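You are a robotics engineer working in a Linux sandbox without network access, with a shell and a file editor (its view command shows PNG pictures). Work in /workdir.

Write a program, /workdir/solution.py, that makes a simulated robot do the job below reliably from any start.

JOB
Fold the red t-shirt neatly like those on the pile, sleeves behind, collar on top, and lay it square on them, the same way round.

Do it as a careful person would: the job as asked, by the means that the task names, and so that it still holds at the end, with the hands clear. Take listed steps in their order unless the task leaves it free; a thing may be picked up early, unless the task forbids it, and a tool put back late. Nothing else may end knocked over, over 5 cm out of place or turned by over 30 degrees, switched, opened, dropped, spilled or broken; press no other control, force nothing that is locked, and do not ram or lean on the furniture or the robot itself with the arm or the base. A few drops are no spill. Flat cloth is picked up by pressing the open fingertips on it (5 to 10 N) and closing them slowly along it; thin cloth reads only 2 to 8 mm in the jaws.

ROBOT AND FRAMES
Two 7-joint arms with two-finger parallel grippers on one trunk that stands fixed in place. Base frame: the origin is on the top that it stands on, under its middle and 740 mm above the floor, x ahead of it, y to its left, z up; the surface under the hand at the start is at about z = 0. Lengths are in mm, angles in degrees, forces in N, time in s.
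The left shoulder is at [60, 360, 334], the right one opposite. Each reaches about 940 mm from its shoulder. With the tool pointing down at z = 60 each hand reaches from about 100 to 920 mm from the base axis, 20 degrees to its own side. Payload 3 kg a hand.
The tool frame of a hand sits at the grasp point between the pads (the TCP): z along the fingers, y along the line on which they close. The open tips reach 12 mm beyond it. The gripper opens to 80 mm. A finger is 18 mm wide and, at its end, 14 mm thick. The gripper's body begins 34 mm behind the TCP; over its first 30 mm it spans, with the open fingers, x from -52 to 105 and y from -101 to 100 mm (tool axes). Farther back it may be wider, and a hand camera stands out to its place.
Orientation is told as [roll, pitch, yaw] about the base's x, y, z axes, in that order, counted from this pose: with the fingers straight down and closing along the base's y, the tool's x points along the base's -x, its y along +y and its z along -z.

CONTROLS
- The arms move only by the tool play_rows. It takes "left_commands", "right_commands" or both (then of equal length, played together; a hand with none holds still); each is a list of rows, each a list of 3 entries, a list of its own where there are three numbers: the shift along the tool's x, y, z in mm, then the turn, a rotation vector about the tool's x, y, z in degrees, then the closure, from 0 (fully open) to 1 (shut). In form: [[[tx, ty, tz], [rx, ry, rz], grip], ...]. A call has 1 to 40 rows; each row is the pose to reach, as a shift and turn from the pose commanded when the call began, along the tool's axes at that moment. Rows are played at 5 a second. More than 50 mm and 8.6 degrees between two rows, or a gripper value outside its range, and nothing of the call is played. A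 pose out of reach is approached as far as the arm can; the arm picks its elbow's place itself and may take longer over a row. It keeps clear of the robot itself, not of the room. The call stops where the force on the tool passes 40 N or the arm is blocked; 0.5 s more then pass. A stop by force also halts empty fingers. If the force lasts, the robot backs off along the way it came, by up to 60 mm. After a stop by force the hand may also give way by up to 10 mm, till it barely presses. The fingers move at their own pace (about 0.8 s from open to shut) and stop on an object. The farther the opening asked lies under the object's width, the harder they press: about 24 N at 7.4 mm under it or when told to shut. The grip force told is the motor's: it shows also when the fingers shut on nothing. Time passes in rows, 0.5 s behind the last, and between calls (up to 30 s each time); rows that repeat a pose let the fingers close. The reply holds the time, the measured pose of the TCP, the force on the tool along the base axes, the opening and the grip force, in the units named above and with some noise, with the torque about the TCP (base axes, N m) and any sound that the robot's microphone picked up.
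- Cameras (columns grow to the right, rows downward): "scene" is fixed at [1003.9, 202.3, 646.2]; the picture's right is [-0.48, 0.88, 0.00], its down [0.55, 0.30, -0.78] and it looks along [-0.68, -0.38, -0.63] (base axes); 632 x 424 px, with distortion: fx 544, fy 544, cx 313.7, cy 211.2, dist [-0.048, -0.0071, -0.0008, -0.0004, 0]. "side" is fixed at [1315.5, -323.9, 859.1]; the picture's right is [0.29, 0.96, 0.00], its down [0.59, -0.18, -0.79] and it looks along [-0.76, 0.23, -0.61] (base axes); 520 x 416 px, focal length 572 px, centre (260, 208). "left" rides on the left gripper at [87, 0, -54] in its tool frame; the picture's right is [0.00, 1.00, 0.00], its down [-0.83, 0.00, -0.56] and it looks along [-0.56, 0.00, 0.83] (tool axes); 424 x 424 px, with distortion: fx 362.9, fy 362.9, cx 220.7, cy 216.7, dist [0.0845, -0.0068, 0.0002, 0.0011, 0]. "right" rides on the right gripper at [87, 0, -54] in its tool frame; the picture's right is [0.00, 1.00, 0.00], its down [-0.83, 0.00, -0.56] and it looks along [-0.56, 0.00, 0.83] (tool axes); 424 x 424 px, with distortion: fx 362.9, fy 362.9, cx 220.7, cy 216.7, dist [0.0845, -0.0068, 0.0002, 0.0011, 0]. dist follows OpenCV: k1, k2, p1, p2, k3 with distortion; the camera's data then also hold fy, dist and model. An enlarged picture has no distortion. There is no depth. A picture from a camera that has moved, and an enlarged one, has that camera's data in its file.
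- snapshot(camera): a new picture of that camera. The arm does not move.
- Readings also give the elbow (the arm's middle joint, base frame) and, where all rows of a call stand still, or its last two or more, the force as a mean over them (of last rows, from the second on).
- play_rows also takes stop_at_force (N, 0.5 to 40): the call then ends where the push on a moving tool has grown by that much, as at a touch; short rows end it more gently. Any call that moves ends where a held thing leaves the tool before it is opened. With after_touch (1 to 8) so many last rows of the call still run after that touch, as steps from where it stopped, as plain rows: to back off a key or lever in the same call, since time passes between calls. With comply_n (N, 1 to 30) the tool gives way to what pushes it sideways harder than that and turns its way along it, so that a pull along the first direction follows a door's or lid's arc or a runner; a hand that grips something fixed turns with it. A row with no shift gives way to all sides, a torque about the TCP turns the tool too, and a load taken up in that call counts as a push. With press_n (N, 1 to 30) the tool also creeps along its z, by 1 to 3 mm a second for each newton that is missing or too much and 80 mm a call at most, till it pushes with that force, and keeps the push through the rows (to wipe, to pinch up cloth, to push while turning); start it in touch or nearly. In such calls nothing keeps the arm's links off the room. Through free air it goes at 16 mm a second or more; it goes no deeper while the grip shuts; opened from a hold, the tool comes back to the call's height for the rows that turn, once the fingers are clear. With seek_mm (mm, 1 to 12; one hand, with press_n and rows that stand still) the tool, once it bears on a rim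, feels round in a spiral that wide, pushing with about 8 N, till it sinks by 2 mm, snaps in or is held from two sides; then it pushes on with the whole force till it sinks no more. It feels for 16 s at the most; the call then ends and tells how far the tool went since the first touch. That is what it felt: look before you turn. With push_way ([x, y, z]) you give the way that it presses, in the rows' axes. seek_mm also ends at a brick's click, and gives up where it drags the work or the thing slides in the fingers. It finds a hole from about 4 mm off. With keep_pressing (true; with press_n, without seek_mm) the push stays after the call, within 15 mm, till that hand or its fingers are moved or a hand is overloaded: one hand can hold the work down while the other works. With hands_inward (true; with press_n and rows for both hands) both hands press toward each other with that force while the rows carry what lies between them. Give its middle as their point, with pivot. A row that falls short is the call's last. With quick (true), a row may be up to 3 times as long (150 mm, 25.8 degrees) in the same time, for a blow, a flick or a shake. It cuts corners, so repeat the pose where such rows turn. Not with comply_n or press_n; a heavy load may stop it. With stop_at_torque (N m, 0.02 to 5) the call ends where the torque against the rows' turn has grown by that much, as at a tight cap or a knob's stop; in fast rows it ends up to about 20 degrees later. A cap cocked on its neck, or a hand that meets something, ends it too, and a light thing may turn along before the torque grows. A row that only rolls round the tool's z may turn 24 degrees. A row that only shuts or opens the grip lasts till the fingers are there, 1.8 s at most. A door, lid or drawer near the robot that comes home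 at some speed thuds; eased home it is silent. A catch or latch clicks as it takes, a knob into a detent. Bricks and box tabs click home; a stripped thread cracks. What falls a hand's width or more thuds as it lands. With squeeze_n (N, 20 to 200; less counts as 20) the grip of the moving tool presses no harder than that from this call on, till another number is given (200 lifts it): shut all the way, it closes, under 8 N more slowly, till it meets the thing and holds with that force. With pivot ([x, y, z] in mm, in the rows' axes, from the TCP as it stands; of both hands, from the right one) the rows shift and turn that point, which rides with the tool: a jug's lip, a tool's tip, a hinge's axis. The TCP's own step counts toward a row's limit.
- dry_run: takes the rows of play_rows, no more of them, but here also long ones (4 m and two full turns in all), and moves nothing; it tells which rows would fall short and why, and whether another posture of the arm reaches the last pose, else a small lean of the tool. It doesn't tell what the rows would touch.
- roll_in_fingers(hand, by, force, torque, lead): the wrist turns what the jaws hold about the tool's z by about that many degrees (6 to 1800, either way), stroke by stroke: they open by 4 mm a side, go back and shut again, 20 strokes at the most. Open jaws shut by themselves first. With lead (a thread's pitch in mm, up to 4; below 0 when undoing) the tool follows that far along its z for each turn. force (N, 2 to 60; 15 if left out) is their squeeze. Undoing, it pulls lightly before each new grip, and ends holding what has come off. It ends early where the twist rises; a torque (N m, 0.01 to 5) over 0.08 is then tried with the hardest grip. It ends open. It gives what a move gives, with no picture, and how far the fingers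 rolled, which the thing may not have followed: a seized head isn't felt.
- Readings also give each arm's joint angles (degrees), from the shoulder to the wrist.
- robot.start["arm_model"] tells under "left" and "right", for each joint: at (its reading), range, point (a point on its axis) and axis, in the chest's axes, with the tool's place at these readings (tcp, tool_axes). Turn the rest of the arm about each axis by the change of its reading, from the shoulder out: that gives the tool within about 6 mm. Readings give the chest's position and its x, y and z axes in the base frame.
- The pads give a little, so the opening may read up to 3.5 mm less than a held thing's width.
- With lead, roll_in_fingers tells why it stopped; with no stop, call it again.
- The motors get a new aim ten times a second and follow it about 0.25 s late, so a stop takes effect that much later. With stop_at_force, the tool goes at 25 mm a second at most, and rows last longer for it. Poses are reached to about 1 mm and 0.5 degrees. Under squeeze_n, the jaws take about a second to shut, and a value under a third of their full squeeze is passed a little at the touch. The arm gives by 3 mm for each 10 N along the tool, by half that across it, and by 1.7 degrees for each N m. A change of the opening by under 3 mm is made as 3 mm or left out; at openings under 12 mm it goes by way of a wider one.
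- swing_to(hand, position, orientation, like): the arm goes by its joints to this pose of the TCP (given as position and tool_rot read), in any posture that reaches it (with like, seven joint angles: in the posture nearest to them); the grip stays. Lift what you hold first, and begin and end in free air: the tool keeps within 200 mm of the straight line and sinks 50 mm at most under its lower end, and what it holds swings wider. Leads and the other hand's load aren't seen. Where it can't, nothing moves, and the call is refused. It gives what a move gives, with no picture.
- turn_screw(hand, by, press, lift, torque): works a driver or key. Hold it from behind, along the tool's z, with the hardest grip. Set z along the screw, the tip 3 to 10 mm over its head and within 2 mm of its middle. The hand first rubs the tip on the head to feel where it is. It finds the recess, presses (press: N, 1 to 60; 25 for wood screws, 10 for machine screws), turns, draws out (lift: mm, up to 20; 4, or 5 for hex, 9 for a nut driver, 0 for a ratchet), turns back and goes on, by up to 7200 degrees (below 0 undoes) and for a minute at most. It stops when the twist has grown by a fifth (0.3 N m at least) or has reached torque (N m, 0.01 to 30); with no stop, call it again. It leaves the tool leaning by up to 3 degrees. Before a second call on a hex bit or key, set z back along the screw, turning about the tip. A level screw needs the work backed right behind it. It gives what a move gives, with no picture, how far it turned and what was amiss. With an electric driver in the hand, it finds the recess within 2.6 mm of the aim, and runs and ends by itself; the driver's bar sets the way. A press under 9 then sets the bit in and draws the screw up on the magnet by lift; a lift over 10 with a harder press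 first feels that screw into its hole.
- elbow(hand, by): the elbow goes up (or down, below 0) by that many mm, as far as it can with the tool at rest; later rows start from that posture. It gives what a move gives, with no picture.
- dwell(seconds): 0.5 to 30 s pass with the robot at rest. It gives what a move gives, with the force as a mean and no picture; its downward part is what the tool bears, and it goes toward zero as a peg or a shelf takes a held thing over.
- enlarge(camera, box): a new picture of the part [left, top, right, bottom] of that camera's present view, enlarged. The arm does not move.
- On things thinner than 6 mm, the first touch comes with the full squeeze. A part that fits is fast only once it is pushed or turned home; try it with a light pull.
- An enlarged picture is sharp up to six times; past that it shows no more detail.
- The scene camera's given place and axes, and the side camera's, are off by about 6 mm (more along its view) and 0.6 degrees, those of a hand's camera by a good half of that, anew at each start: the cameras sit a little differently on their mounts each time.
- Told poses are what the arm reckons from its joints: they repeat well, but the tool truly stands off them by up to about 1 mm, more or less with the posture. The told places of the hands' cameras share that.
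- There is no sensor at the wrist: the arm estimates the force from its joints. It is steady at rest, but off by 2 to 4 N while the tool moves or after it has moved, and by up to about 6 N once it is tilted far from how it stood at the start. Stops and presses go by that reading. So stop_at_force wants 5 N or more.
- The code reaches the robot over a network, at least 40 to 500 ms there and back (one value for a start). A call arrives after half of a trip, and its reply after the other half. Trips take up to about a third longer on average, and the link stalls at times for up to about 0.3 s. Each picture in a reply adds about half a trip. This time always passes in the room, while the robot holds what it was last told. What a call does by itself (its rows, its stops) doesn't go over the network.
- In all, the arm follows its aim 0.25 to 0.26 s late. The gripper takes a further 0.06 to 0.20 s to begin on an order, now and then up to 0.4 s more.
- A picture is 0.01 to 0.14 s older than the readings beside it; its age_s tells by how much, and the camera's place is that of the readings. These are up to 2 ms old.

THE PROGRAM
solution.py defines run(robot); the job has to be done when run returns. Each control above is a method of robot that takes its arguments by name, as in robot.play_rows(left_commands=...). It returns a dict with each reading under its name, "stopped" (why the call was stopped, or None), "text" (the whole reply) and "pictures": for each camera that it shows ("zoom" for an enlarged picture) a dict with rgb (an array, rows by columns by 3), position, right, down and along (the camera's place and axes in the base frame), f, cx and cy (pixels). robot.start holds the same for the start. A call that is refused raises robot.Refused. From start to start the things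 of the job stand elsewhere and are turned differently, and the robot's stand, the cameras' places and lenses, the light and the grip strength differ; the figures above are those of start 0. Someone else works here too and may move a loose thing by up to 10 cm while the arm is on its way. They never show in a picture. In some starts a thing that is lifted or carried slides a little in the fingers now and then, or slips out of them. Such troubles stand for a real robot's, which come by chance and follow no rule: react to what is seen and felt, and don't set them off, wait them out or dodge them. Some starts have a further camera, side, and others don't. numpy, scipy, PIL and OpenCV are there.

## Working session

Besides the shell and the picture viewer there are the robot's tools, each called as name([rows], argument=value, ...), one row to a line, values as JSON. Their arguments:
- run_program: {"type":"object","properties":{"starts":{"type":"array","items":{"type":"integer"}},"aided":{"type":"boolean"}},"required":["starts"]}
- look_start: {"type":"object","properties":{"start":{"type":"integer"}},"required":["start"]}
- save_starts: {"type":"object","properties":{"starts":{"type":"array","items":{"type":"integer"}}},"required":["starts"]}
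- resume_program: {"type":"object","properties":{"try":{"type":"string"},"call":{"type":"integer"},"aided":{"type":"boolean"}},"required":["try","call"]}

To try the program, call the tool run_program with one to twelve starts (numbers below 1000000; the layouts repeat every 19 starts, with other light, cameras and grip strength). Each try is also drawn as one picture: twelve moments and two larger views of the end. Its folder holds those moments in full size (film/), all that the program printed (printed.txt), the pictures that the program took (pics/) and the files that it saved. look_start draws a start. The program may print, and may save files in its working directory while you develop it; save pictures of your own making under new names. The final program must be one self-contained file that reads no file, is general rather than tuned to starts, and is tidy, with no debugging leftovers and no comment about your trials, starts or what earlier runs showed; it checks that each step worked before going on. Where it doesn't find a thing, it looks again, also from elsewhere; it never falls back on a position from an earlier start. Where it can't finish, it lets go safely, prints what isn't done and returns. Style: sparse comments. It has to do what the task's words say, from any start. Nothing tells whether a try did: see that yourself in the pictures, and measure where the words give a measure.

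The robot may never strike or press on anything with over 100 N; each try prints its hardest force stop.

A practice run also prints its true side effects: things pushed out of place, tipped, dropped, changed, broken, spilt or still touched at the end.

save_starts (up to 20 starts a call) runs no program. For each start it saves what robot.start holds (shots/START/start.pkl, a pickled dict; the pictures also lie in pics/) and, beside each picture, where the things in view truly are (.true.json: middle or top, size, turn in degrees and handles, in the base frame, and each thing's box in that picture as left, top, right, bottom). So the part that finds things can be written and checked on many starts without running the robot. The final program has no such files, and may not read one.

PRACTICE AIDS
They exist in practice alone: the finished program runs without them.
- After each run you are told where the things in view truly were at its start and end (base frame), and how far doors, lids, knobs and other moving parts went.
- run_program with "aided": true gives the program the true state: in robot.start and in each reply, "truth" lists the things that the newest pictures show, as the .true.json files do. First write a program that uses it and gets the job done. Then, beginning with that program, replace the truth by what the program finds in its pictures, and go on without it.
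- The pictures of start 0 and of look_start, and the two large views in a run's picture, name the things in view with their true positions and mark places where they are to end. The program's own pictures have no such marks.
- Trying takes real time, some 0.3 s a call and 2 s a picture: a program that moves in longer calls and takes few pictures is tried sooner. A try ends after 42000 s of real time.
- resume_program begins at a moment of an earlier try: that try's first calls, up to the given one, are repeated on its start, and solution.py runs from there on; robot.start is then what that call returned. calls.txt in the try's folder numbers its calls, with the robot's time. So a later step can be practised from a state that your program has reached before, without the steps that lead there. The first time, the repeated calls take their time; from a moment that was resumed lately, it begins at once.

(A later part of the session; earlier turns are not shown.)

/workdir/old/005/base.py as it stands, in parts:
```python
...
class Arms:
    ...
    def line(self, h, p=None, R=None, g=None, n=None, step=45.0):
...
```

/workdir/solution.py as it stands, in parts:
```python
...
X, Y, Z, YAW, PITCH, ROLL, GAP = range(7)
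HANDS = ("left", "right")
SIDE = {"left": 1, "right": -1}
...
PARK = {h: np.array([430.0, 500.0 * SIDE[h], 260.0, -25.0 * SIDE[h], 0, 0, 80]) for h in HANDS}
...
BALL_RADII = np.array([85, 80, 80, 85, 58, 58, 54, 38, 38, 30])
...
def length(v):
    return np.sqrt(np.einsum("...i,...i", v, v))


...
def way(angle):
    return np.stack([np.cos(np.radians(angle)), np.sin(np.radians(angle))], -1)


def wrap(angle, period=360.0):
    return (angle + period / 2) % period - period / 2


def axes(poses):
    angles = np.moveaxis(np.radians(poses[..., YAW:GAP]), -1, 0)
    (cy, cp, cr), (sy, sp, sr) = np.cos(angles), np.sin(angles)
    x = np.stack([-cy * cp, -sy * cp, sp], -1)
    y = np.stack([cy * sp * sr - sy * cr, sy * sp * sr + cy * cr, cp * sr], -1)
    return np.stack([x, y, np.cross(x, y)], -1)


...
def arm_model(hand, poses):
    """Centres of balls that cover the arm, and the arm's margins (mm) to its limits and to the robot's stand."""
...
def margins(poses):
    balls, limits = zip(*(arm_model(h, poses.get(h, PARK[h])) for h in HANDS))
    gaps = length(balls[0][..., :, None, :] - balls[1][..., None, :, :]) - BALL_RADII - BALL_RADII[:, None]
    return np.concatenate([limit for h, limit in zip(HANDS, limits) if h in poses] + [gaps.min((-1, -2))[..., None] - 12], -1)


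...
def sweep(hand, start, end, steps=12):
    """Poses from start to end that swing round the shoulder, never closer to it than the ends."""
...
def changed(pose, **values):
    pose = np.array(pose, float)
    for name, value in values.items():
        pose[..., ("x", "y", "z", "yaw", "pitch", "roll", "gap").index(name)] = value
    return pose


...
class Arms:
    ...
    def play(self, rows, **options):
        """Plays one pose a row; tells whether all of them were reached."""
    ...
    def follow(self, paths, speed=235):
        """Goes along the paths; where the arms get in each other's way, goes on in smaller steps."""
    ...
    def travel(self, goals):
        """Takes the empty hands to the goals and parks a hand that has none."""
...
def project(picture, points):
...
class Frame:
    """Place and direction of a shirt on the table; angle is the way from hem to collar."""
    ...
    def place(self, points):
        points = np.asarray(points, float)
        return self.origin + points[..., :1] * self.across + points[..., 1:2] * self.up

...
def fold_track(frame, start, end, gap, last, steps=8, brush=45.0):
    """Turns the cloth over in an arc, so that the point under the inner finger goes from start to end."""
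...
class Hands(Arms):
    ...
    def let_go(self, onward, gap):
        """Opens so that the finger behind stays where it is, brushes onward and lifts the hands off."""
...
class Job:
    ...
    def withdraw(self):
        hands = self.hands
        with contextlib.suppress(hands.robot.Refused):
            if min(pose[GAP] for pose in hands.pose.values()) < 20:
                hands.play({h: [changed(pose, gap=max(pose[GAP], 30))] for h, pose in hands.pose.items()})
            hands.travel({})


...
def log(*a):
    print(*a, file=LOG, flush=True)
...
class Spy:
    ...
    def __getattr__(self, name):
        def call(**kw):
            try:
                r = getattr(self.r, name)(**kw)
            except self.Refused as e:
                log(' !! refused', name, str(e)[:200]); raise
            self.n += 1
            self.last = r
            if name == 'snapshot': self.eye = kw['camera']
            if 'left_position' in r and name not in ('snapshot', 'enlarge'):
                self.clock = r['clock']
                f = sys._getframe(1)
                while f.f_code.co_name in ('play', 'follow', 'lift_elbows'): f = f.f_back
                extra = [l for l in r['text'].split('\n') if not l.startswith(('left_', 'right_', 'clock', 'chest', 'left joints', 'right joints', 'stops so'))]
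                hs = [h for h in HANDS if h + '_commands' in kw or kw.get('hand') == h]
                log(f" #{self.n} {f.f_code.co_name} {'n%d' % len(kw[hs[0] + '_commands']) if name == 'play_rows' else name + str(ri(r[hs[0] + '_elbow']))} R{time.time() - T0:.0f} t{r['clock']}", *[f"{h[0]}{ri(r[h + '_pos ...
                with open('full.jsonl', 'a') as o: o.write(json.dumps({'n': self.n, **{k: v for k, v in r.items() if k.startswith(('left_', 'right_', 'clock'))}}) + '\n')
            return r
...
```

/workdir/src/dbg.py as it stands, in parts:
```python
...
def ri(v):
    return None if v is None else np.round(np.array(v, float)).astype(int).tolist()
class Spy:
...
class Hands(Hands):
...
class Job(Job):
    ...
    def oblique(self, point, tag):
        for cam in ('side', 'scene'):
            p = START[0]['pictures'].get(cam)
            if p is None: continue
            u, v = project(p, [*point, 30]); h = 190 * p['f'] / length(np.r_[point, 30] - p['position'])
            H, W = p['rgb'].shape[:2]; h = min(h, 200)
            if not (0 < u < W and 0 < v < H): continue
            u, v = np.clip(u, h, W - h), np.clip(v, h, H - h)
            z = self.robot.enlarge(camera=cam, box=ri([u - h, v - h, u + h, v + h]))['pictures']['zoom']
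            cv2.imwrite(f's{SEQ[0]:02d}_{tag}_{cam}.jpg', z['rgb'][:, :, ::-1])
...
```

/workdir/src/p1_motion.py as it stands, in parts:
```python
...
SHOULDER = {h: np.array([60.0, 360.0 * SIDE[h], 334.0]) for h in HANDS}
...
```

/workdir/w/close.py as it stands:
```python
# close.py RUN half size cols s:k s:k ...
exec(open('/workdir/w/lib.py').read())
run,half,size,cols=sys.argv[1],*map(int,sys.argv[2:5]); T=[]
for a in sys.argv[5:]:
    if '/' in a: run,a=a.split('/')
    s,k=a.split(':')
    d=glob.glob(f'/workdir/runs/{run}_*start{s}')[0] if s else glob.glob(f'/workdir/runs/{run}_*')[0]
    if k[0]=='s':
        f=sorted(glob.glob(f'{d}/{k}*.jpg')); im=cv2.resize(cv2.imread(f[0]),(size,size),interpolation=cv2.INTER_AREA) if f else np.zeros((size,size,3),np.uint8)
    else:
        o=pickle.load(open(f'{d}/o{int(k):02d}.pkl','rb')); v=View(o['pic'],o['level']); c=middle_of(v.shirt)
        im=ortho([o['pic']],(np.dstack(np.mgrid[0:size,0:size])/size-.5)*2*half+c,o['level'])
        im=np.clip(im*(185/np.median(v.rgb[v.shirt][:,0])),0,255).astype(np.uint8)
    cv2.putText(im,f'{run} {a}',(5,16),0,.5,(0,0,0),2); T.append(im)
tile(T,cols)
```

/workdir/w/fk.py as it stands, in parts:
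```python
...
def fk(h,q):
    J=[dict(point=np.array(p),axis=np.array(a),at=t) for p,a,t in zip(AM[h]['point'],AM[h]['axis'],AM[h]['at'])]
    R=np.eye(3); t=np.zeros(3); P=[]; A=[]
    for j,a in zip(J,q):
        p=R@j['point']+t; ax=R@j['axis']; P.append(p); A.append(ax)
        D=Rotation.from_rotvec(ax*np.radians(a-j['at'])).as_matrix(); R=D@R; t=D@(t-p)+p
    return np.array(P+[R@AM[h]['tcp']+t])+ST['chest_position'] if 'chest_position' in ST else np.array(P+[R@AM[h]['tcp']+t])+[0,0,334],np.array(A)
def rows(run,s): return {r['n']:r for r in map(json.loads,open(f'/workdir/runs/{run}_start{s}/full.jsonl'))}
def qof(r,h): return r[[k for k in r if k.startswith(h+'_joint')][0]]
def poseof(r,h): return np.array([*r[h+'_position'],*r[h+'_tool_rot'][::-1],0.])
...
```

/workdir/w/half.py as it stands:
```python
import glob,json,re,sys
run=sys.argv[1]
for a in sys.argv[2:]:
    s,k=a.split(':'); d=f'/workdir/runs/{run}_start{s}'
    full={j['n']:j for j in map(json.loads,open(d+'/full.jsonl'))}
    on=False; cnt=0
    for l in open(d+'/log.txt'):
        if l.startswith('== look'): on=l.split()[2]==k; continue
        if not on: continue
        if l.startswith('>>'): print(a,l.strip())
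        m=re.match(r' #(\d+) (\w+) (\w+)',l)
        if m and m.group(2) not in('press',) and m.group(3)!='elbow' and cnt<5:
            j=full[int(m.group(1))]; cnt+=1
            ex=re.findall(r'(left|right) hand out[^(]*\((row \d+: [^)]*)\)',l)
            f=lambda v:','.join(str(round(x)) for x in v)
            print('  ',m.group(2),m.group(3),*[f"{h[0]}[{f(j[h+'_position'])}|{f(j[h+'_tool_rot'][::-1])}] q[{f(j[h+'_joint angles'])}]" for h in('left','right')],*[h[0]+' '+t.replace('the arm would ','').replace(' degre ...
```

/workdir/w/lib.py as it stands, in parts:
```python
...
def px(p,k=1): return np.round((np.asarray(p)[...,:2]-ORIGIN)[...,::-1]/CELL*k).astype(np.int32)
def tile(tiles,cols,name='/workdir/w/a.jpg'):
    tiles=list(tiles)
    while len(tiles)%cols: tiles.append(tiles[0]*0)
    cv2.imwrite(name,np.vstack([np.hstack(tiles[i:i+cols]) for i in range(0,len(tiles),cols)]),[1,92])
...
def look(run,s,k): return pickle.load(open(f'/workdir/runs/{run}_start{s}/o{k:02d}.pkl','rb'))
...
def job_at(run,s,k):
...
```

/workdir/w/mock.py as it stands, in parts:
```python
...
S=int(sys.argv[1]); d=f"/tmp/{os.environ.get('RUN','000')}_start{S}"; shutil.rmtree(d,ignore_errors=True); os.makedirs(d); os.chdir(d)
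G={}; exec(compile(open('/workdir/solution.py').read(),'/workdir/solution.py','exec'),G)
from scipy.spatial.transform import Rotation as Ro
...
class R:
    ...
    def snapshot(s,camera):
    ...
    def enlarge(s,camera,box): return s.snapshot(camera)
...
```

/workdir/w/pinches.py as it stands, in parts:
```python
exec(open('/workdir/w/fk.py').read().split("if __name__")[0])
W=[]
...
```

```bash
cd /workdir; python3 w/half.py 017 38:13 44:15 42:14 35:17 33:22 | grep -v -E 'travel|let_go'; python3 w/close.py 017 240 380 4 38:13 38:14 44:15 44:16 42:14 42:15 30:23 30:24 59:15 59:16 34:13 34:14; for a in 38:13 44:15 42:14; do grep -A9 "^== look ${a#*:} " runs/017_start${a%:*}/log.txt | grep -E 'pinch|carry n|press' | sed 's/ R[0-9]* t[0-9.]*//' | cut -c1-120; done
```

```text
38:13 >> carry halve 18 {'r': [[290, 121, 14, 24, -14], [445, -236, 33, 25, -8]], 'l': [[423, 174, 14, -155, -14], [577, -166, 33, -155, -8]]}
   pinch n6 l[424,175,23|-155,-14,0] q[37,22,-9,145,34,26,-158] r[291,121,24|24,-14,0] q[77,32,-14,133,-26,6,68]
   pinch n6 l[430,157,22|-155,-14,0] q[37,23,-8,142,34,26,-157] r[301,104,23|24,-14,0] q[75,31,-14,135,-26,4,66]
   carry n19 l[578,-166,32|-155,-8,0] q[36,60,12,71,-4,53,-110] r[445,-235,32|25,-8,12] q[-24,24,35,156,6,0,-23]
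44:15 >> carry halve 22 {'l': [[593, -89, 14, -131, -8], [304, 167, 33, -131, -9]], 'r': [[491, -196, 14, 55, -5], [209, 46, 33, 50, -8]]}
   pinch n6 l[594,-89,23|-131,-8,0] q[27,52,14,88,-5,41,-92] r[491,-196,22|55,-5,0] q[8,26,10,145,-9,6,-29]
   pinch n6 l[579,-77,19|-131,-8,0] q[26,50,14,94,-5,38,-91] r[476,-182,22|55,-5,0] q[11,25,9,146,-9,5,-27]
   carry n19 l[303,167,31|-131,-8,-7] q[15,13,22,164,15,12,-110] r[209,45,33|50,-8,-6] q[45,23,18,145,-66,16,76]
42:14 >> carry halve 14 {'r': [[353, -185, 14, 132, -9], [639, 59, 33, 132, -8]], 'l': [[251, -74, 14, -40, -8], [535, 177, 33, -48, -8]]}
   pinch n6 l[252,-74,23|-40,-8,0] q[54,27,6,140,-46,8,65] r[353,-186,24|132,-9,0] q[9,17,22,161,27,5,-129]
   pinch n6 l[267,-61,21|-40,-8,0] q[52,27,5,141,-47,6,63] r[366,-172,20|132,-9,0] q[12,19,19,158,25,6,-126]
   carry n18 l[535,177,33|-48,-8,0] q[4,28,13,138,-12,8,-20] r[639,60,34|132,-8,0] q[27,54,10,82,0,46,-99]
35:17 >> carry halve 17 {'l': [[609, 108, 14, -75, -8], [228, 14, 33, -78, -2]], 'r': [[643, -24, 14, 105, -8], [264, -124, 33, 105, 1]]}
   pinch n6 l[609,108,23|-75,-8,0] q[18,38,6,117,7,20,-59] r[644,-24,23|104,-8,0] q[21,47,8,98,3,34,-80]
   pinch n6 l[591,101,18|-76,-8,0] q[19,37,7,120,7,18,-58] r[624,-28,18|105,-8,0] q[21,45,9,102,3,30,-80]
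   carry n19 l[228,16,30|-79,-2,9] q[83,19,-22,156,-39,1,23] r[264,-125,33|105,1,5] q[36,12,10,166,-3,7,-55]
33:22 >> carry halve 19 {'l': [[650, 33, 14, -98, -8], [262, 91, 33, -98, -6]], 'r': [[622, -122, 14, 82, -8], [246, -72, 33, 82, 2]]}
   pinch n6 l[651,33,23|-98,-8,0] q[22,47,6,98,6,33,-76] r[622,-122,23|82,-8,0] q[26,39,-2,114,20,24,-77]
   pinch n6 l[631,34,19|-98,-8,0] q[23,45,6,102,6,30,-76] r[602,-118,21|82,-8,0] q[26,37,-2,117,20,22,-76]
   carry n19 l[263,91,32|-98,-6,-6] q[33,15,23,162,38,4,-80] r[246,-73,33|82,1,0] q[59,14,-2,163,-1,4,-24]
 #99 pinch n6 l[424, 175] z23.2 w29.6 F3 r[291, 121] z23.5 w29.6 F1 
 #100 press n5 l[423, 174] z17.7 w29.6 F8 r[292, 122] z17.9 w29.8 F6 
 #101 pinch n6 l[430, 157] z21.6 w2.3 F0 r[301, 104] z22.7 w2.5 F-1 
 #102 carry n19 l[578, -166] z32.1 w2.3 F2 r[445, -235] z32.5 w2.5 F2 
 #100 pinch n6 l[594, -89] z23.3 w29.7 F1 r[491, -196] z22.5 w30.0 F2 
 #101 press n5 l[594, -90] z17.2 w30.0 F9 r[491, -195] z17.3 w30.0 F6 
 #102 pinch n6 l[579, -77] z18.9 w3.1 F-1 r[476, -182] z21.6 w3.6 F-0 
 #103 carry n19 l[303, 167] z31.4 w3.1 F-0 r[209, 45] z33.1 w3.6 F2 
 #108 pinch n6 l[252, -74] z23.1 w29.5 F1 r[353, -186] z23.6 w29.9 F0 
 #109 press n5 l[253, -75] z17.1 w29.7 F8 r[353, -185] z17.3 w29.7 F7 
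 #110 pinch n6 l[267, -61] z20.6 w2.7 F0 r[366, -172] z20.1 w2.3 F1 
 #111 carry n18 l[535, 177] z33.3 w2.7 F2 r[639, 60] z33.7 w2.3 F-0 
```

View /workdir/w/a.jpg

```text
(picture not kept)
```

```bash
cd /workdir; python3 - <<'E'
exec(open('/workdir/w/lib.py').read())
for k in range(1,23):
    o=look('017',44,k); print(k,[(t['centre'][:2]) for t in o['all'] if t['name']=='lead board'],end=' ')
print()
st=pickle.load(open('/workdir/shots/0/start.pkl','rb'))
print([j['range'] for j in st['arm_model']['left']['joints']] if 'joints' in st['arm_model']['left'] else st['arm_model']['left'])
E
for a in 38:13 44:15 30:23; do grep -A14 "^== look ${a#*:} " runs/017_start${a%:*}/log.txt | grep -E 'carry |let_go|rise|travel' | sed 's/ R[0-9]* / /' | cut -c1-200; echo; done; cat w/fk.py; ls old old/008 2>/dev/null | head -30
```

```text
1 [] 2 [[315.0, 270.0]] 3 [[315.0, 270.0]] 4 [[315.0, 270.0]] 5 [[315.0, 270.0]] 6 [[315.0, 270.0]] 7 [[315.0, 270.0]] 8 [] 9 [] 10 [] 11 [] 12 [] 13 [] 14 [[322.0, 264.0]] 15 [[322.0, 265.0]] 16 [] 17 [] 18 [] 19 [[324.0, 229.0]] 20 [[324.0, 229.0]] 21 [[324.0, 229.0]] 22 [[324.0, 229.0]] 
{'at': [17.49, -6.93, 4.74, 129.61, 0.65, 57.35, 21.81], 'range': [[-164.0, 164.0], [-99.0, 99.0], [-164.0, 164.0], [6.0, 174.0], [-164.0, 164.0], [-33.0, 179.0], [-209.0, 119.0]], 'point': [[60.0, 360.0, 0.0], [60.0, 360.0, 0.0], [23.6, 371.5, 313.7], [99.4, 340.4, 323.6], [440.4, 202.8, 185.6], [440.4, 202.8, 185.6], [522.0, 170.2, 78.5]], 'axis': [[0.0, 0.0, -1.0], [0.3005, 0.9538, 0.0], [0.1151, -0.0363, -0.9927], [0.3777, 0.9259, 0.01], [-0.7812, 0.3128, 0.5402], [0.372, 0.9282, 0.0004], [0.0007, -0.0007, 1.0]], 'slides': [False, False, False, False, False, False, False], 'tcp': [522.0, 170.2, -21.5], 'tool_axes': [[-1.0, 0.0006, 0.0007], [0.0006, 1.0, 0.0007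], [-0.0007, 0.0007, -1.0]]}
>> carry halve 18 {'r': [[290, 121, 14, 24, -14], [445, -236, 33, 25, -8]], 'l': [[423, 174, 14, -155, -14], [577, -166, 33, -155, -8]]}
 #97 rise elbow[0, -422, 649] t245.5 r[429, -500] z259.4 w78.7 F1 ['right hand out of reach, approached as far as the arm can: row 1']
 #98 travel n36 t253.3 l[424, 175] z100.7 w29.6 F1 r[291, 121] z99.8 w29.6 F1 
 #102 carry n19 t263.7 l[578, -166] z32.1 w2.3 F2 r[445, -235] z32.5 w2.5 F2 
 #103 let_go n10 t266.4 l[592, -198] z108.3 w30.0 F-2 r[458, -268] z107.7 w29.4 F-0 
 #104 travel n20 t271.0 l[428, 499] z261.2 w80.0 F-1 r[546, -76] z385.2 w77.5 F0 
 #108 rise elbow[270, -290, 574] t273.6 r[546, -75] z385.4 w77.5 F1 ['right hand out of reach, approached as far as the arm can: row 1']

>> carry halve 22 {'l': [[593, -89, 14, -131, -8], [304, 167, 33, -131, -9]], 'r': [[491, -196, 14, 55, -5], [209, 46, 33, 50, -8]]}
 #99 travel n17 t298.3 l[594, -89] z100.1 w29.7 F1 r[490, -197] z100.3 w30.0 F1 
 #103 carry n19 t309.4 l[303, 167] z31.4 w3.1 F-0 r[209, 45] z33.1 w3.6 F2 
 #104 let_go n10 t312.4 l[292, 177] z108.0 w30.2 F-0 r[198, 55] z108.3 w29.4 F-1 
 #105 travel n33 t319.9 l[286, -24] z383.3 w78.1 F-2 r[429, -500] z261.3 w77.8 F-1 
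 #109 rise elbow[26, 300, 653] t323.9 l[285, -24] z383.3 w78.1 F-2 ['left hand out of reach, approached as far as the arm can: row 1']
 #110 travel n6 t326.1 l[271, -21] z553.8 w78.1 F0 r[431, -501] z260.2 w77.8 F-0 

>> carry halve 17 {'r': [[415, -220, 14, 150, -11], [623, 113, 33, 148, -8]], 'l': [[297, -138, 14, -32, -14], [493, 186, 33, -32, -8]]}
 #203 travel n19 t574.2 l[368, -100] z206.4 w41.4 F3 r[437, -280] z135.7 w41.0 F1 !!['left hand out of reach, approached as far as the arm can: row 14 (row 14: the arm would meet the other arm; short 
 #204 travel n8 t576.8 l[297, -138] z99.5 w31.7 F3 r[415, -219] z99.7 w29.9 F1 
 #209 carry n19 t589.4 l[348, -54] z128.0 w2.2 F-1 r[474, -124] z136.6 w2.9 F2 !!['left hand out of reach, approached as far as the arm can: row 6 (row 6: the arm would meet the other arm; short by 12
 #210 carry n26 t595.6 l[493, 186] z33.2 w2.2 F2 r[623, 114] z33.0 w2.9 F2 
 #211 let_go n10 t598.9 l[511, 215] z109.0 w30.2 F-2 r[641, 144] z108.8 w30.6 F-1 
 #212 travel n9 t602.5 l[430, 500] z260.3 w78.5 F0 r[438, 105] z383.5 w78.5 F0 

exec(open('/workdir/w/lib.py').read())
ST=pickle.load(open('/workdir/shots/0/start.pkl','rb')); AM=ST['arm_model']
def fk(h,q):
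    J=[dict(point=np.array(p),axis=np.array(a),at=t) for p,a,t in zip(AM[h]['point'],AM[h]['axis'],AM[h]['at'])]
    R=np.eye(3); t=np.zeros(3); P=[]; A=[]
    for j,a in zip(J,q):
        p=R@j['point']+t; ax=R@j['axis']; P.append(p); A.append(ax)
        D=Rotation.from_rotvec(ax*np.radians(a-j['at'])).as_matrix(); R=D@R; t=D@(t-p)+p
    return np.array(P+[R@AM[h]['tcp']+t])+ST['chest_position'] if 'chest_position' in ST else np.array(P+[R@AM[h]['tcp']+t])+[0,0,334],np.array(A)
def rows(run,s): return {r['n']:r for r in map(json.loads,open(f'/workdir/runs/{run}_start{s}/full.jsonl'))}
def qof(r,h): return r[[k for k in r if k.startswith(h+'_joint')][0]]
def poseof(r,h): return np.array([*r[h+'_position'],*r[h+'_tool_rot'][::-1],0.])
if __name__=='__main__':
    for s,ns in ((20,(91,93,95,97,99)),(25,(134,143,144,152,153)),(37,(92,102,106)),(24,(230,231,232)),(40,(121,126))):
        R=rows('016',s)
        for n in ns:
            if n not in R: continue
            r=R[n]
            for h in HANDS:
                P,A=fk(h,qof(r,h)); b=arm_model(h,poseof(r,h))[0]
                print(s,n,h[0],np.round(qof(r,h)).astype(int),'tcp',P[-1].round(),'elb',np.round(r[h+'_elbow']),'wrist',P[5].round(),'model',b[0].round(),b[3].round())
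old:
005
006
008
016
017
exp_drag.py

old/008:
dbg.py
exp.py
p1_motion.py
p2_vision.py
p3_shirt.py
p4_plan.py
p5_skills.py
p6_job.py
```

```bash
cd /workdir; cat > w/t34.py <<'E'
__name__='x'; exec(open('/workdir/w/fk.py').read())
def true_balls(h,r):
    P,A=fk(h,qof(r,h)); p=poseof(r,h); b=arm_model(h,p)[0].copy(); e,w=P[3],P[5]
    b[:4]=[e,(2*e+w)/3,(e+2*w)/3,w]; return b
N='elb f1 f2 wrist top mid palm p+ p- cam'.split()
for run in ('008','016','017'):
  for d in sorted(glob.glob(f'/workdir/runs/{run}_*')):
    s=d.split('start')[-1]; R=rows(run,s); last=None
    for l in open(d+'/log.txt'):
        m=re.match(r' #(\d+) (\w+)',l)
        if m and 'other arm' in l:
            r=R[int(m.group(1))]
            if last is not None and length(np.subtract(last,r['left_position']))<25: continue
            last=r['left_position']
            a,b=(true_balls(h,r) for h in HANDS); g=length(a[:,None]-b[None])-BALL_RADII-BALL_RADII[:,None]
            o=np.argsort(g.ravel())[:2]
            print(run,s,m.group(1),m.group(2),*[np.round(poseof(r,h)[:6]).astype(int).tolist() for h in HANDS],'q5,6,7',*[np.round(qof(r,h)[4:]).astype(int).tolist() for h in HANDS],*[f'{N[i//10]}-{N[i%10]} {g.ravel()[i]:.0f}' for i in o],'model',round(margins({h:poseof(r,h) for h in HANDS})[-1]+12))
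E
python3 w/t34.py | sed 's/, /,/g'; grep -n -i -B2 -A12 'dry' old/008/*.py old/006/*.py runs/00[1-7]_start0/solution.py 2>/dev/null | head -20; grep -h -i dry runs/*/calls.txt | head -3
```

```text
008 2 89 carry [516,-122,50,30,0,0] [293,-286,36,30,22,0] q5,6,7 [14,39,68] [-25,29,8] cam-mid 58 wrist-top 59 model 58
008 3 101 carry [380,107,80,-50,-8,0] [463,-2,76,130,-8,0] q5,6,7 [-75,24,41] [28,30,-112] top-wrist 42 mid-wrist 47 model 47
008 7 103 pinch [251,30,50,-98,-8,0] [234,-103,41,82,-10,0] q5,6,7 [6,0,-47] [105,29,-104] palm-palm 45 top-wrist 53 model 45
008 9 93 carry [297,29,188,-5,0,0] [580,7,211,175,0,0] q5,6,7 [13,36,40] [30,57,-158] top-f2 10 top-f1 52 model 61
016 20 96 press [260,54,18,-72,-8,0] [299,-80,18,107,-8,0] q5,6,7 [-2,-11,-16] [71,3,-120] top-wrist 29 mid-wrist 37 model 49
016 25 33 carry [339,-262,524,150,9,7] [431,-500,260,25,0,0] q5,6,7 [-12,83,-139] [-2,49,-44] p+-f2 33 p+-f1 69 model 30
016 25 137 travel [280,-8,156,-105,1,0] [314,-152,136,64,-8,0] q5,6,7 [1,32,-46] [60,27,-68] top-wrist 32 palm-p+ 35 model 35
016 25 144 pinch [258,32,50,-105,-8,0] [222,-99,42,75,-10,0] q5,6,7 [-3,0,-49] [108,28,-95] palm-palm 49 mid-mid 63 model 49
016 26 170 carry [357,-258,529,-37,-11,-6] [430,-498,258,25,0,0] q5,6,7 [28,85,13] [4,49,-49] p--f2 36 p--f1 68 model 44
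016 29 201 let_go [89,-165,43,-58,9,0] [290,-426,46,-44,22,0] q5,6,7 [-9,34,32] [70,58,-26] f1-elb 96 f2-elb 97 model 154
016 37 45 carry [80,-60,366,-36,21,8] [359,-379,371,-47,0,0] q5,6,7 [22,92,31] [20,78,24] top-f1 26 top-f2 42 model 105
016 37 48 carry [65,-80,371,-28,26,14] [359,-382,371,-45,0,0] q5,6,7 [15,97,47] [12,75,30] top-f2 29 top-f1 33 model 66
017 30 90 travel [351,-60,242,-15,7,0] [396,-256,148,102,-10,0] q5,6,7 [5,55,36] [17,28,-102] p--wrist 49 p--mid 68 model 52
017 30 96 carry [268,-61,28,-48,-8,0] [353,-164,30,134,-13,0] q5,6,7 [-20,2,33] [70,28,-160] top-wrist -5 mid-wrist 12 model 32
017 30 97 let_go [294,-38,54,-48,-8,0] [380,-142,80,134,-13,0] q5,6,7 [-20,5,28] [49,30,-143] top-wrist 20 mid-wrist 42 model 47
017 30 203 travel [368,-100,206,-8,-1,0] [437,-280,136,122,-9,0] q5,6,7 [-4,43,52] [-2,30,-113] p--wrist 48 p--mid 62 model 37
017 30 209 carry [348,-54,128,-32,-8,0] [474,-124,137,148,-11,0] q5,6,7 [-16,20,37] [11,39,-130] top-wrist 28 mid-wrist 40 model 29
017 31 117 carry [550,-149,23,-157,-14,0] [421,-194,22,23,-2,0] q5,6,7 [0,51,-116] [71,18,-50] wrist-top 31 wrist-mid 44 model 23
017 34 83 carry [386,93,101,-149,-12,0] [260,38,87,36,-8,3] q5,6,7 [49,39,-150] [-33,10,52] wrist-top -4 wrist-mid 17 model 27
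017 34 94 let_go [406,60,100,-149,-12,0] [273,14,93,34,-8,2] q5,6,7 [47,41,-146] [-30,10,48] wrist-top -3 wrist-mid 15 model 28
017 41 191 travel [165,62,170,-91,11,-10] [289,-112,152,71,-2,6] q5,6,7 [15,50,-33] [29,33,-47] top-wrist 41 mid-p+ 60 model 60
017 56 86 carry [196,-155,202,-31,0,0] [408,-288,219,148,0,0] q5,6,7 [-2,42,46] [-6,42,-132] top-wrist 60 top-f2 69 model 55
017 56 103 carry [495,-99,33,42,8,-2] [372,-245,25,45,3,2] q5,6,7 [-31,34,104] [-14,5,-15] cam-palm 28 cam-mid 31 model 28
017 56 119 let_go [57,-148,42,128,-14,0] [296,-388,70,-36,22,0] q5,6,7 [-25,40,-128] [18,33,10] cam-cam 136 top-wrist 150 model 136
017 56 174 carry [285,106,22,-151,-14,0] [176,29,34,38,-8,0] q5,6,7 [60,18,-157] [-46,1,75] wrist-top -2 wrist-mid 8 model 29
017 56 176 let_go [302,85,93,-150,-14,0] [194,6,86,38,-8,0] q5,6,7 [55,37,-148] [-33,7,59] wrist-top 12 wrist-mid 28 model 45
old/006/exp.py-19-            job.arms.reading = job.robot.swing_to(hand='right', position=PARK['right'][:3].tolist(), orientation=[0, 0, PARK['right'][YAW]], like=PARK_JOINTS)
old/006/exp.py-20-            job.arms.pose['right'] = job.arms.measured('right')
old/006/exp.py:21:            log(robot.dry_run(right_commands=[[[300, 0, 150], [0, 0, 0], 0], [[0, 0, 0], [0, 0, 0], 0]])); job.robot.n += 1
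old/006/exp.py-22-    view, fit = job.unfold()
old/006/exp.py-23-    log('flat', ri(fit.origin), ri(fit.angle), ri([sleeve_reach(view.shirt, fit, d) for d in (1, -1)]))
old/006/exp.py-24-    W = 180
old/006/exp.py-25-    view, fit = job.fold_sides(view, fit, W)
old/006/exp.py-26-    job.oblique(middle_of(view.shirt), 'strip')
old/006/exp.py-27-    cells = fit.local(GRID[view.shirt])
old/006/exp.py-28-    log('strip', ri(fit.origin), ri(fit.angle), [ri([cells[abs(cells[:, 1] - y) < 4, 0].min(initial=0), cells[abs(cells[:, 1] - y) < 4, 0].max(initial=0)]) for y in (25, 130, 250, 370)], ri([cells[:, 1].min(), cells[:, 1].max()]))
old/006/exp.py-29-    variant = s % 4
old/006/exp.py-30-    name = f'half{variant}'
old/006/exp.py-31-    tracks = half_fold(fit, W, 402, 210) if variant < 2 else half_fold(fit, W, cells[:, 1].min() + 20, 206)
old/006/exp.py-32-    job.carry(tracks, 32, 150) or job.carry(tracks, 40, 150)
old/006/exp.py-33-    view = job.find('shirt', 480, 12)
--
runs/006_start0/solution.py-901-            job.arms.reading = job.robot.swing_to(hand='right', position=PARK['right'][:3].tolist(), orientation=[0, 0, PARK['right'][YAW]], like=PARK_JOINTS)
runs/006_start0/solution.py-902-            job.arms.pose['right'] = job.arms.measured('right')
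runs/006_start0/solution.py:903:            log(robot.dry_run(right_commands=[[[300, 0, 150], [0, 0, 0], 0], [[0, 0, 0], [0, 0, 0], 0]])); job.robot.n += 1
runs/006_start0/solution.py-904-    view, fit = job.unfold()
10 18.4 s dry_run
23 37.8 s dry_run
```

```bash
cd /workdir; grep -h -i -E "dry|would" runs/006_start*/log.txt runs/00[1-5]*/printed.txt | grep -v '^ #' | head -3 | cut -c1-900
python3 - <<'E'
exec(open('/workdir/w/lib.py').read())
T=[]
for s,k in ((48,12),(56,19),(59,13),(44,13),(35,15),(41,19)):
    j,v,o=job_at('017',s,k); im=v.rgb[:,:,::-1].copy(); im[~v.seen]=60; im[(j.eyes.clearance>0)&~v.shirt]=(im[(j.eyes.clearance>0)&~v.shirt]*.5+[60,120,60]).astype(np.uint8)
    for h in HANDS: cv2.circle(im,tuple(map(int,px(SHOULDER[h]))),40,(255,255,255),2); cv2.circle(im,tuple(map(int,px(SHOULDER[h]))),170,(255,255,255),1)
    for x in range(0,800,200): cv2.line(im,tuple(map(int,px([x,-600]))),tuple(map(int,px([x,600]))),(0,0,0))
    cv2.line(im,tuple(map(int,px([-200,0]))),tuple(map(int,px([800,0]))),(0,0,0))
    T.append(im[40:500,190:680])
tile(T,3)
E
```

```text
(no output)
```

View /workdir/w/a.jpg

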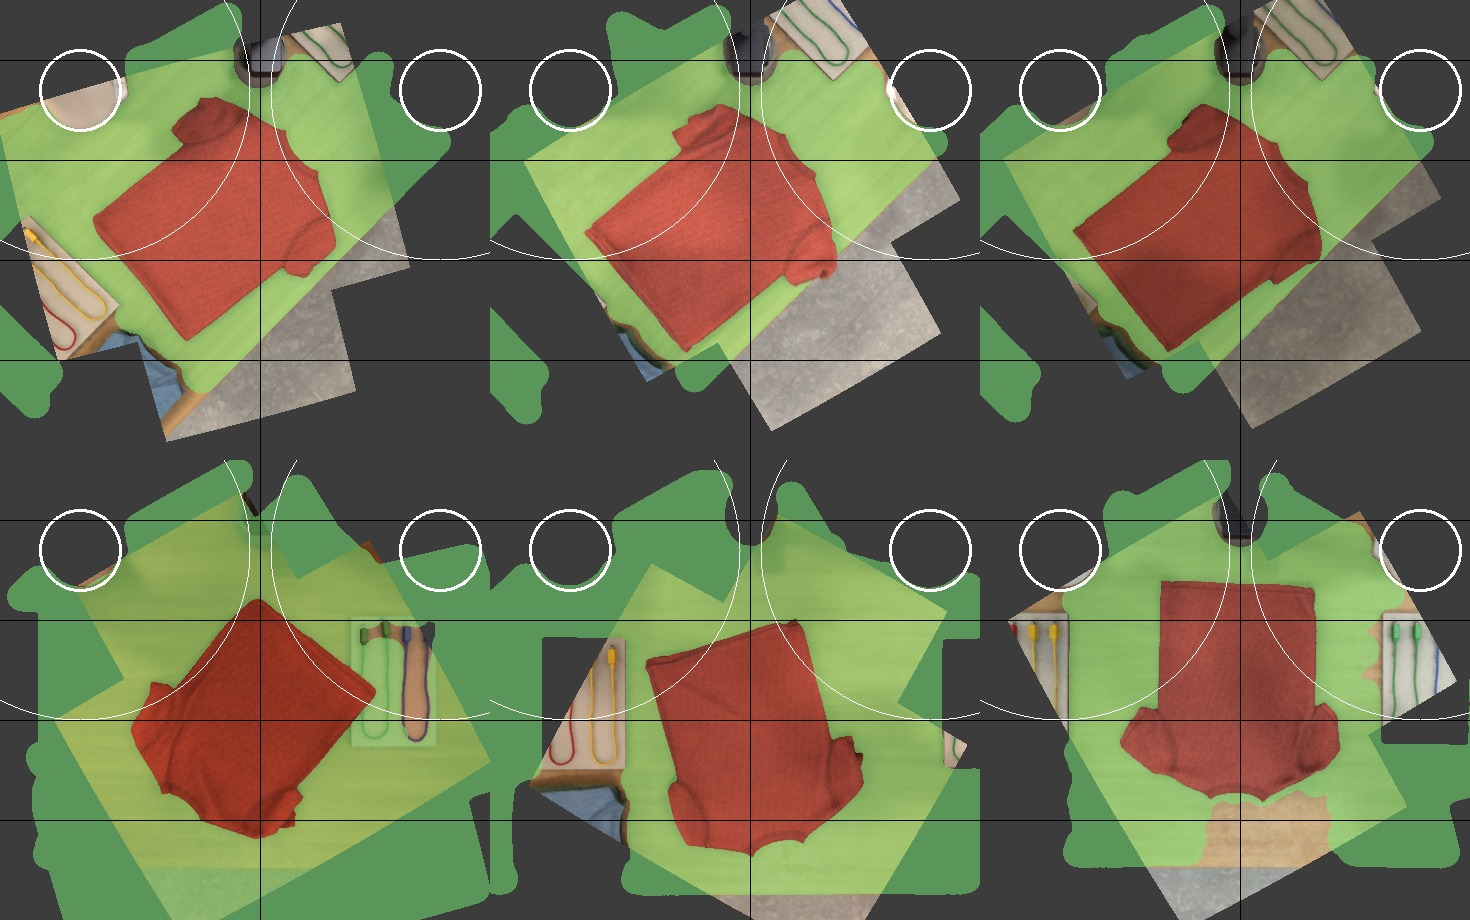

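```bash
cd /workdir
cp src/exp.py old/exp_smooth.py; cat > src/exp.py <<'E'
def commands(start, rows):
    out = {}
    for h in rows:
        poses, frame = np.asarray(rows[h]), axes(start[h])
        shifts = (poses[:, :3] - start[h][:3]) @ frame
        turns = Rotation.from_matrix(frame.T @ axes(poses)).as_rotvec(degrees=True)
        out[h + "_commands"] = [list(row) for row in zip(shifts.tolist(), turns.tolist(), np.clip(1 - poses[:, GAP] / 80, 0, 1).tolist())]
    return out
def release_exp(robot):
    hands = Hands(Spy(robot))
    def shots(tag):
        for c in HANDS: cv2.imwrite(f'r_{tag}_{c}.jpg', robot.snapshot(camera=c)['pictures'][c]['rgb'][:, :, ::-1])
        p = robot.snapshot(camera='scene')['pictures']['scene']
        u, v = project(p, [520, -230, 90]); H, W = p['rgb'].shape[:2]; h = 130
        u, v = np.clip(u, h, W - h), np.clip(v, h, H - h)
        cv2.imwrite(f'r_{tag}_zoom.jpg', robot.enlarge(camera='scene', box=ri([u - h, v - h, u + h, v + h]))['pictures']['zoom']['rgb'][:, :, ::-1])
    hands.let_go({h: 35 * way(-66) for h in HANDS}, 30); shots('a')
    hands.follow({h: [changed(p, z=150)] for h, p in hands.pose.items()}); shots('b')
    hands.play({h: [changed(p, gap=80)] for h, p in hands.pose.items()}); shots('c')
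def run(robot):
    if robot.start['clock'] > 5: return release_exp(robot)
    hands = Hands(robot); hands.travel({})
    rng = np.random.default_rng(); U = rng.uniform
    out = open('dry.jsonl', 'a'); t0 = time.time(); n = 0
    while time.time() - t0 < 900 and n < 1500:
        n += 1
        if rng.random() < 0.6: mid, ang = np.array([335, -85]) + U(-45, 45, 2), U(-62, -15)
        else: mid, ang = np.array([U(350, 470), U(-90, 70)]), U(-70, 70)
        far = rng.random() < 0.5; ang += 180 * (not far)
        F = Frame(Frame(mid, ang).place([0, -218]), ang); half = U(72, 80)
        tracks = [fold_track(F, (x, 385), (x * 1.04, 22), 30, 33, brush=25) for x in (-half, half)]
        share = np.r_[0, (1 - np.cos(np.linspace(0, np.pi, 9)[1:])) / 2, 1]
        rows, par, plain = {}, {}, rng.random() < 0.5
        ends = [rng.normal(-5, 4) + np.array([1, -1]) * U(-12, 12) for _ in range(2)]
        for i, (h, t) in enumerate(zip(HANDS, tracks[::1 if far else -1])):
            par[h] = [ends[0][i], ends[1][i], *(U(-14, 14, 2) * (not plain)), U(-10, 10) * (not plain)]
            p0, p1, y0, y1, r1 = par[h]
            yaw = wrap(ang, 180) - 90 * SIDE[h]
            P = np.c_[t[:, :3], yaw + y0 + share * (y1 - y0), p0 + share * (p1 - p0), share * r1, share * 0]
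            hover = changed(P[0], z=100, gap=30)
            rows[h] = np.vstack([sweep(h, hands.pose[h], hover, 8), changed(P[0], z=55, gap=30), changed(P[0], z=17, gap=30), P[1:-1], changed(P[-1], gap=30), changed(P[-1], z=110, gap=30)])
        try:
            r = robot.dry_run(**commands(hands.pose, rows)); text = r['text']
            if n == 1: log({k: v for k, v in r.items() if k != 'pictures'})
        except robot.Refused as e:
            text = 'REFUSED ' + str(e)
        out.write(json.dumps({'mid': mid.tolist(), 'ang': ang, 'half': half, 'par': par, 'text': text, 't': time.time() - t0, 'rows': {h: np.round(p, 1).tolist() for h, p in rows.items()}}) + '\n'); out.flush()
E
cat src/p*.py src/dbg.py src/exp.py > solution.py
mkdir -p /tmp/dd && cd /tmp/dd && rm -f * && python3 - <<'E'
import pickle,json
G={}; exec(open('/workdir/solution.py').read().replace('hands.travel({})\n    rng','hands.pose=dict(PARK)\n    rng').replace('n < 1500','n < 3'),G)
class R:
    Refused=KeyError; start=pickle.load(open('/workdir/shots/0/start.pkl','rb'))
    def dry_run(s,**k): json.dumps(k); return {'text':'ok'}
G['run'](R())
d=json.loads(open('dry.jsonl').readline()); print(d['ang'],d['rows']['left'][7::3],d['rows']['right'][7::3],len(d['rows']['left']))
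E
sed -n '100,104p' /workdir/runs/017_start38/calls.txt
```

```text
20.61741144544615 [[546.9, 61.6, 100.0, -59.3, -6.2, 0.0, 30.0], [519.9, 51.5, 66.4, -59.4, -6.1, -0.2, 0.0], [362.5, -6.1, 154.2, -61.2, -4.2, -2.3, 0.0], [205.0, -63.8, 80.6, -63.0, -2.3, -4.5, 0.0], [168.6, -77.2, 110.0, -63.1, -2.1, -4.7, 30.0]] [[602.6, -86.4, 100.0, 112.5, 2.9, 0.0, 30.0], [575.7, -96.6, 66.4, 112.0, 2.9, 0.4, 0.0], [419.2, -157.0, 154.2, 105.9, 2.6, 4.9, 0.0], [262.8, -217.5, 80.6, 99.8, 2.4, 9.5, 0.0], [226.6, -231.4, 110.0, 99.3, 2.4, 9.9, 30.0]] 20
100 256.8 s play_rows
101 258.6 s play_rows
102 263.7 s play_rows
103 266.4 s play_rows
104 271.0 s play_rows
```

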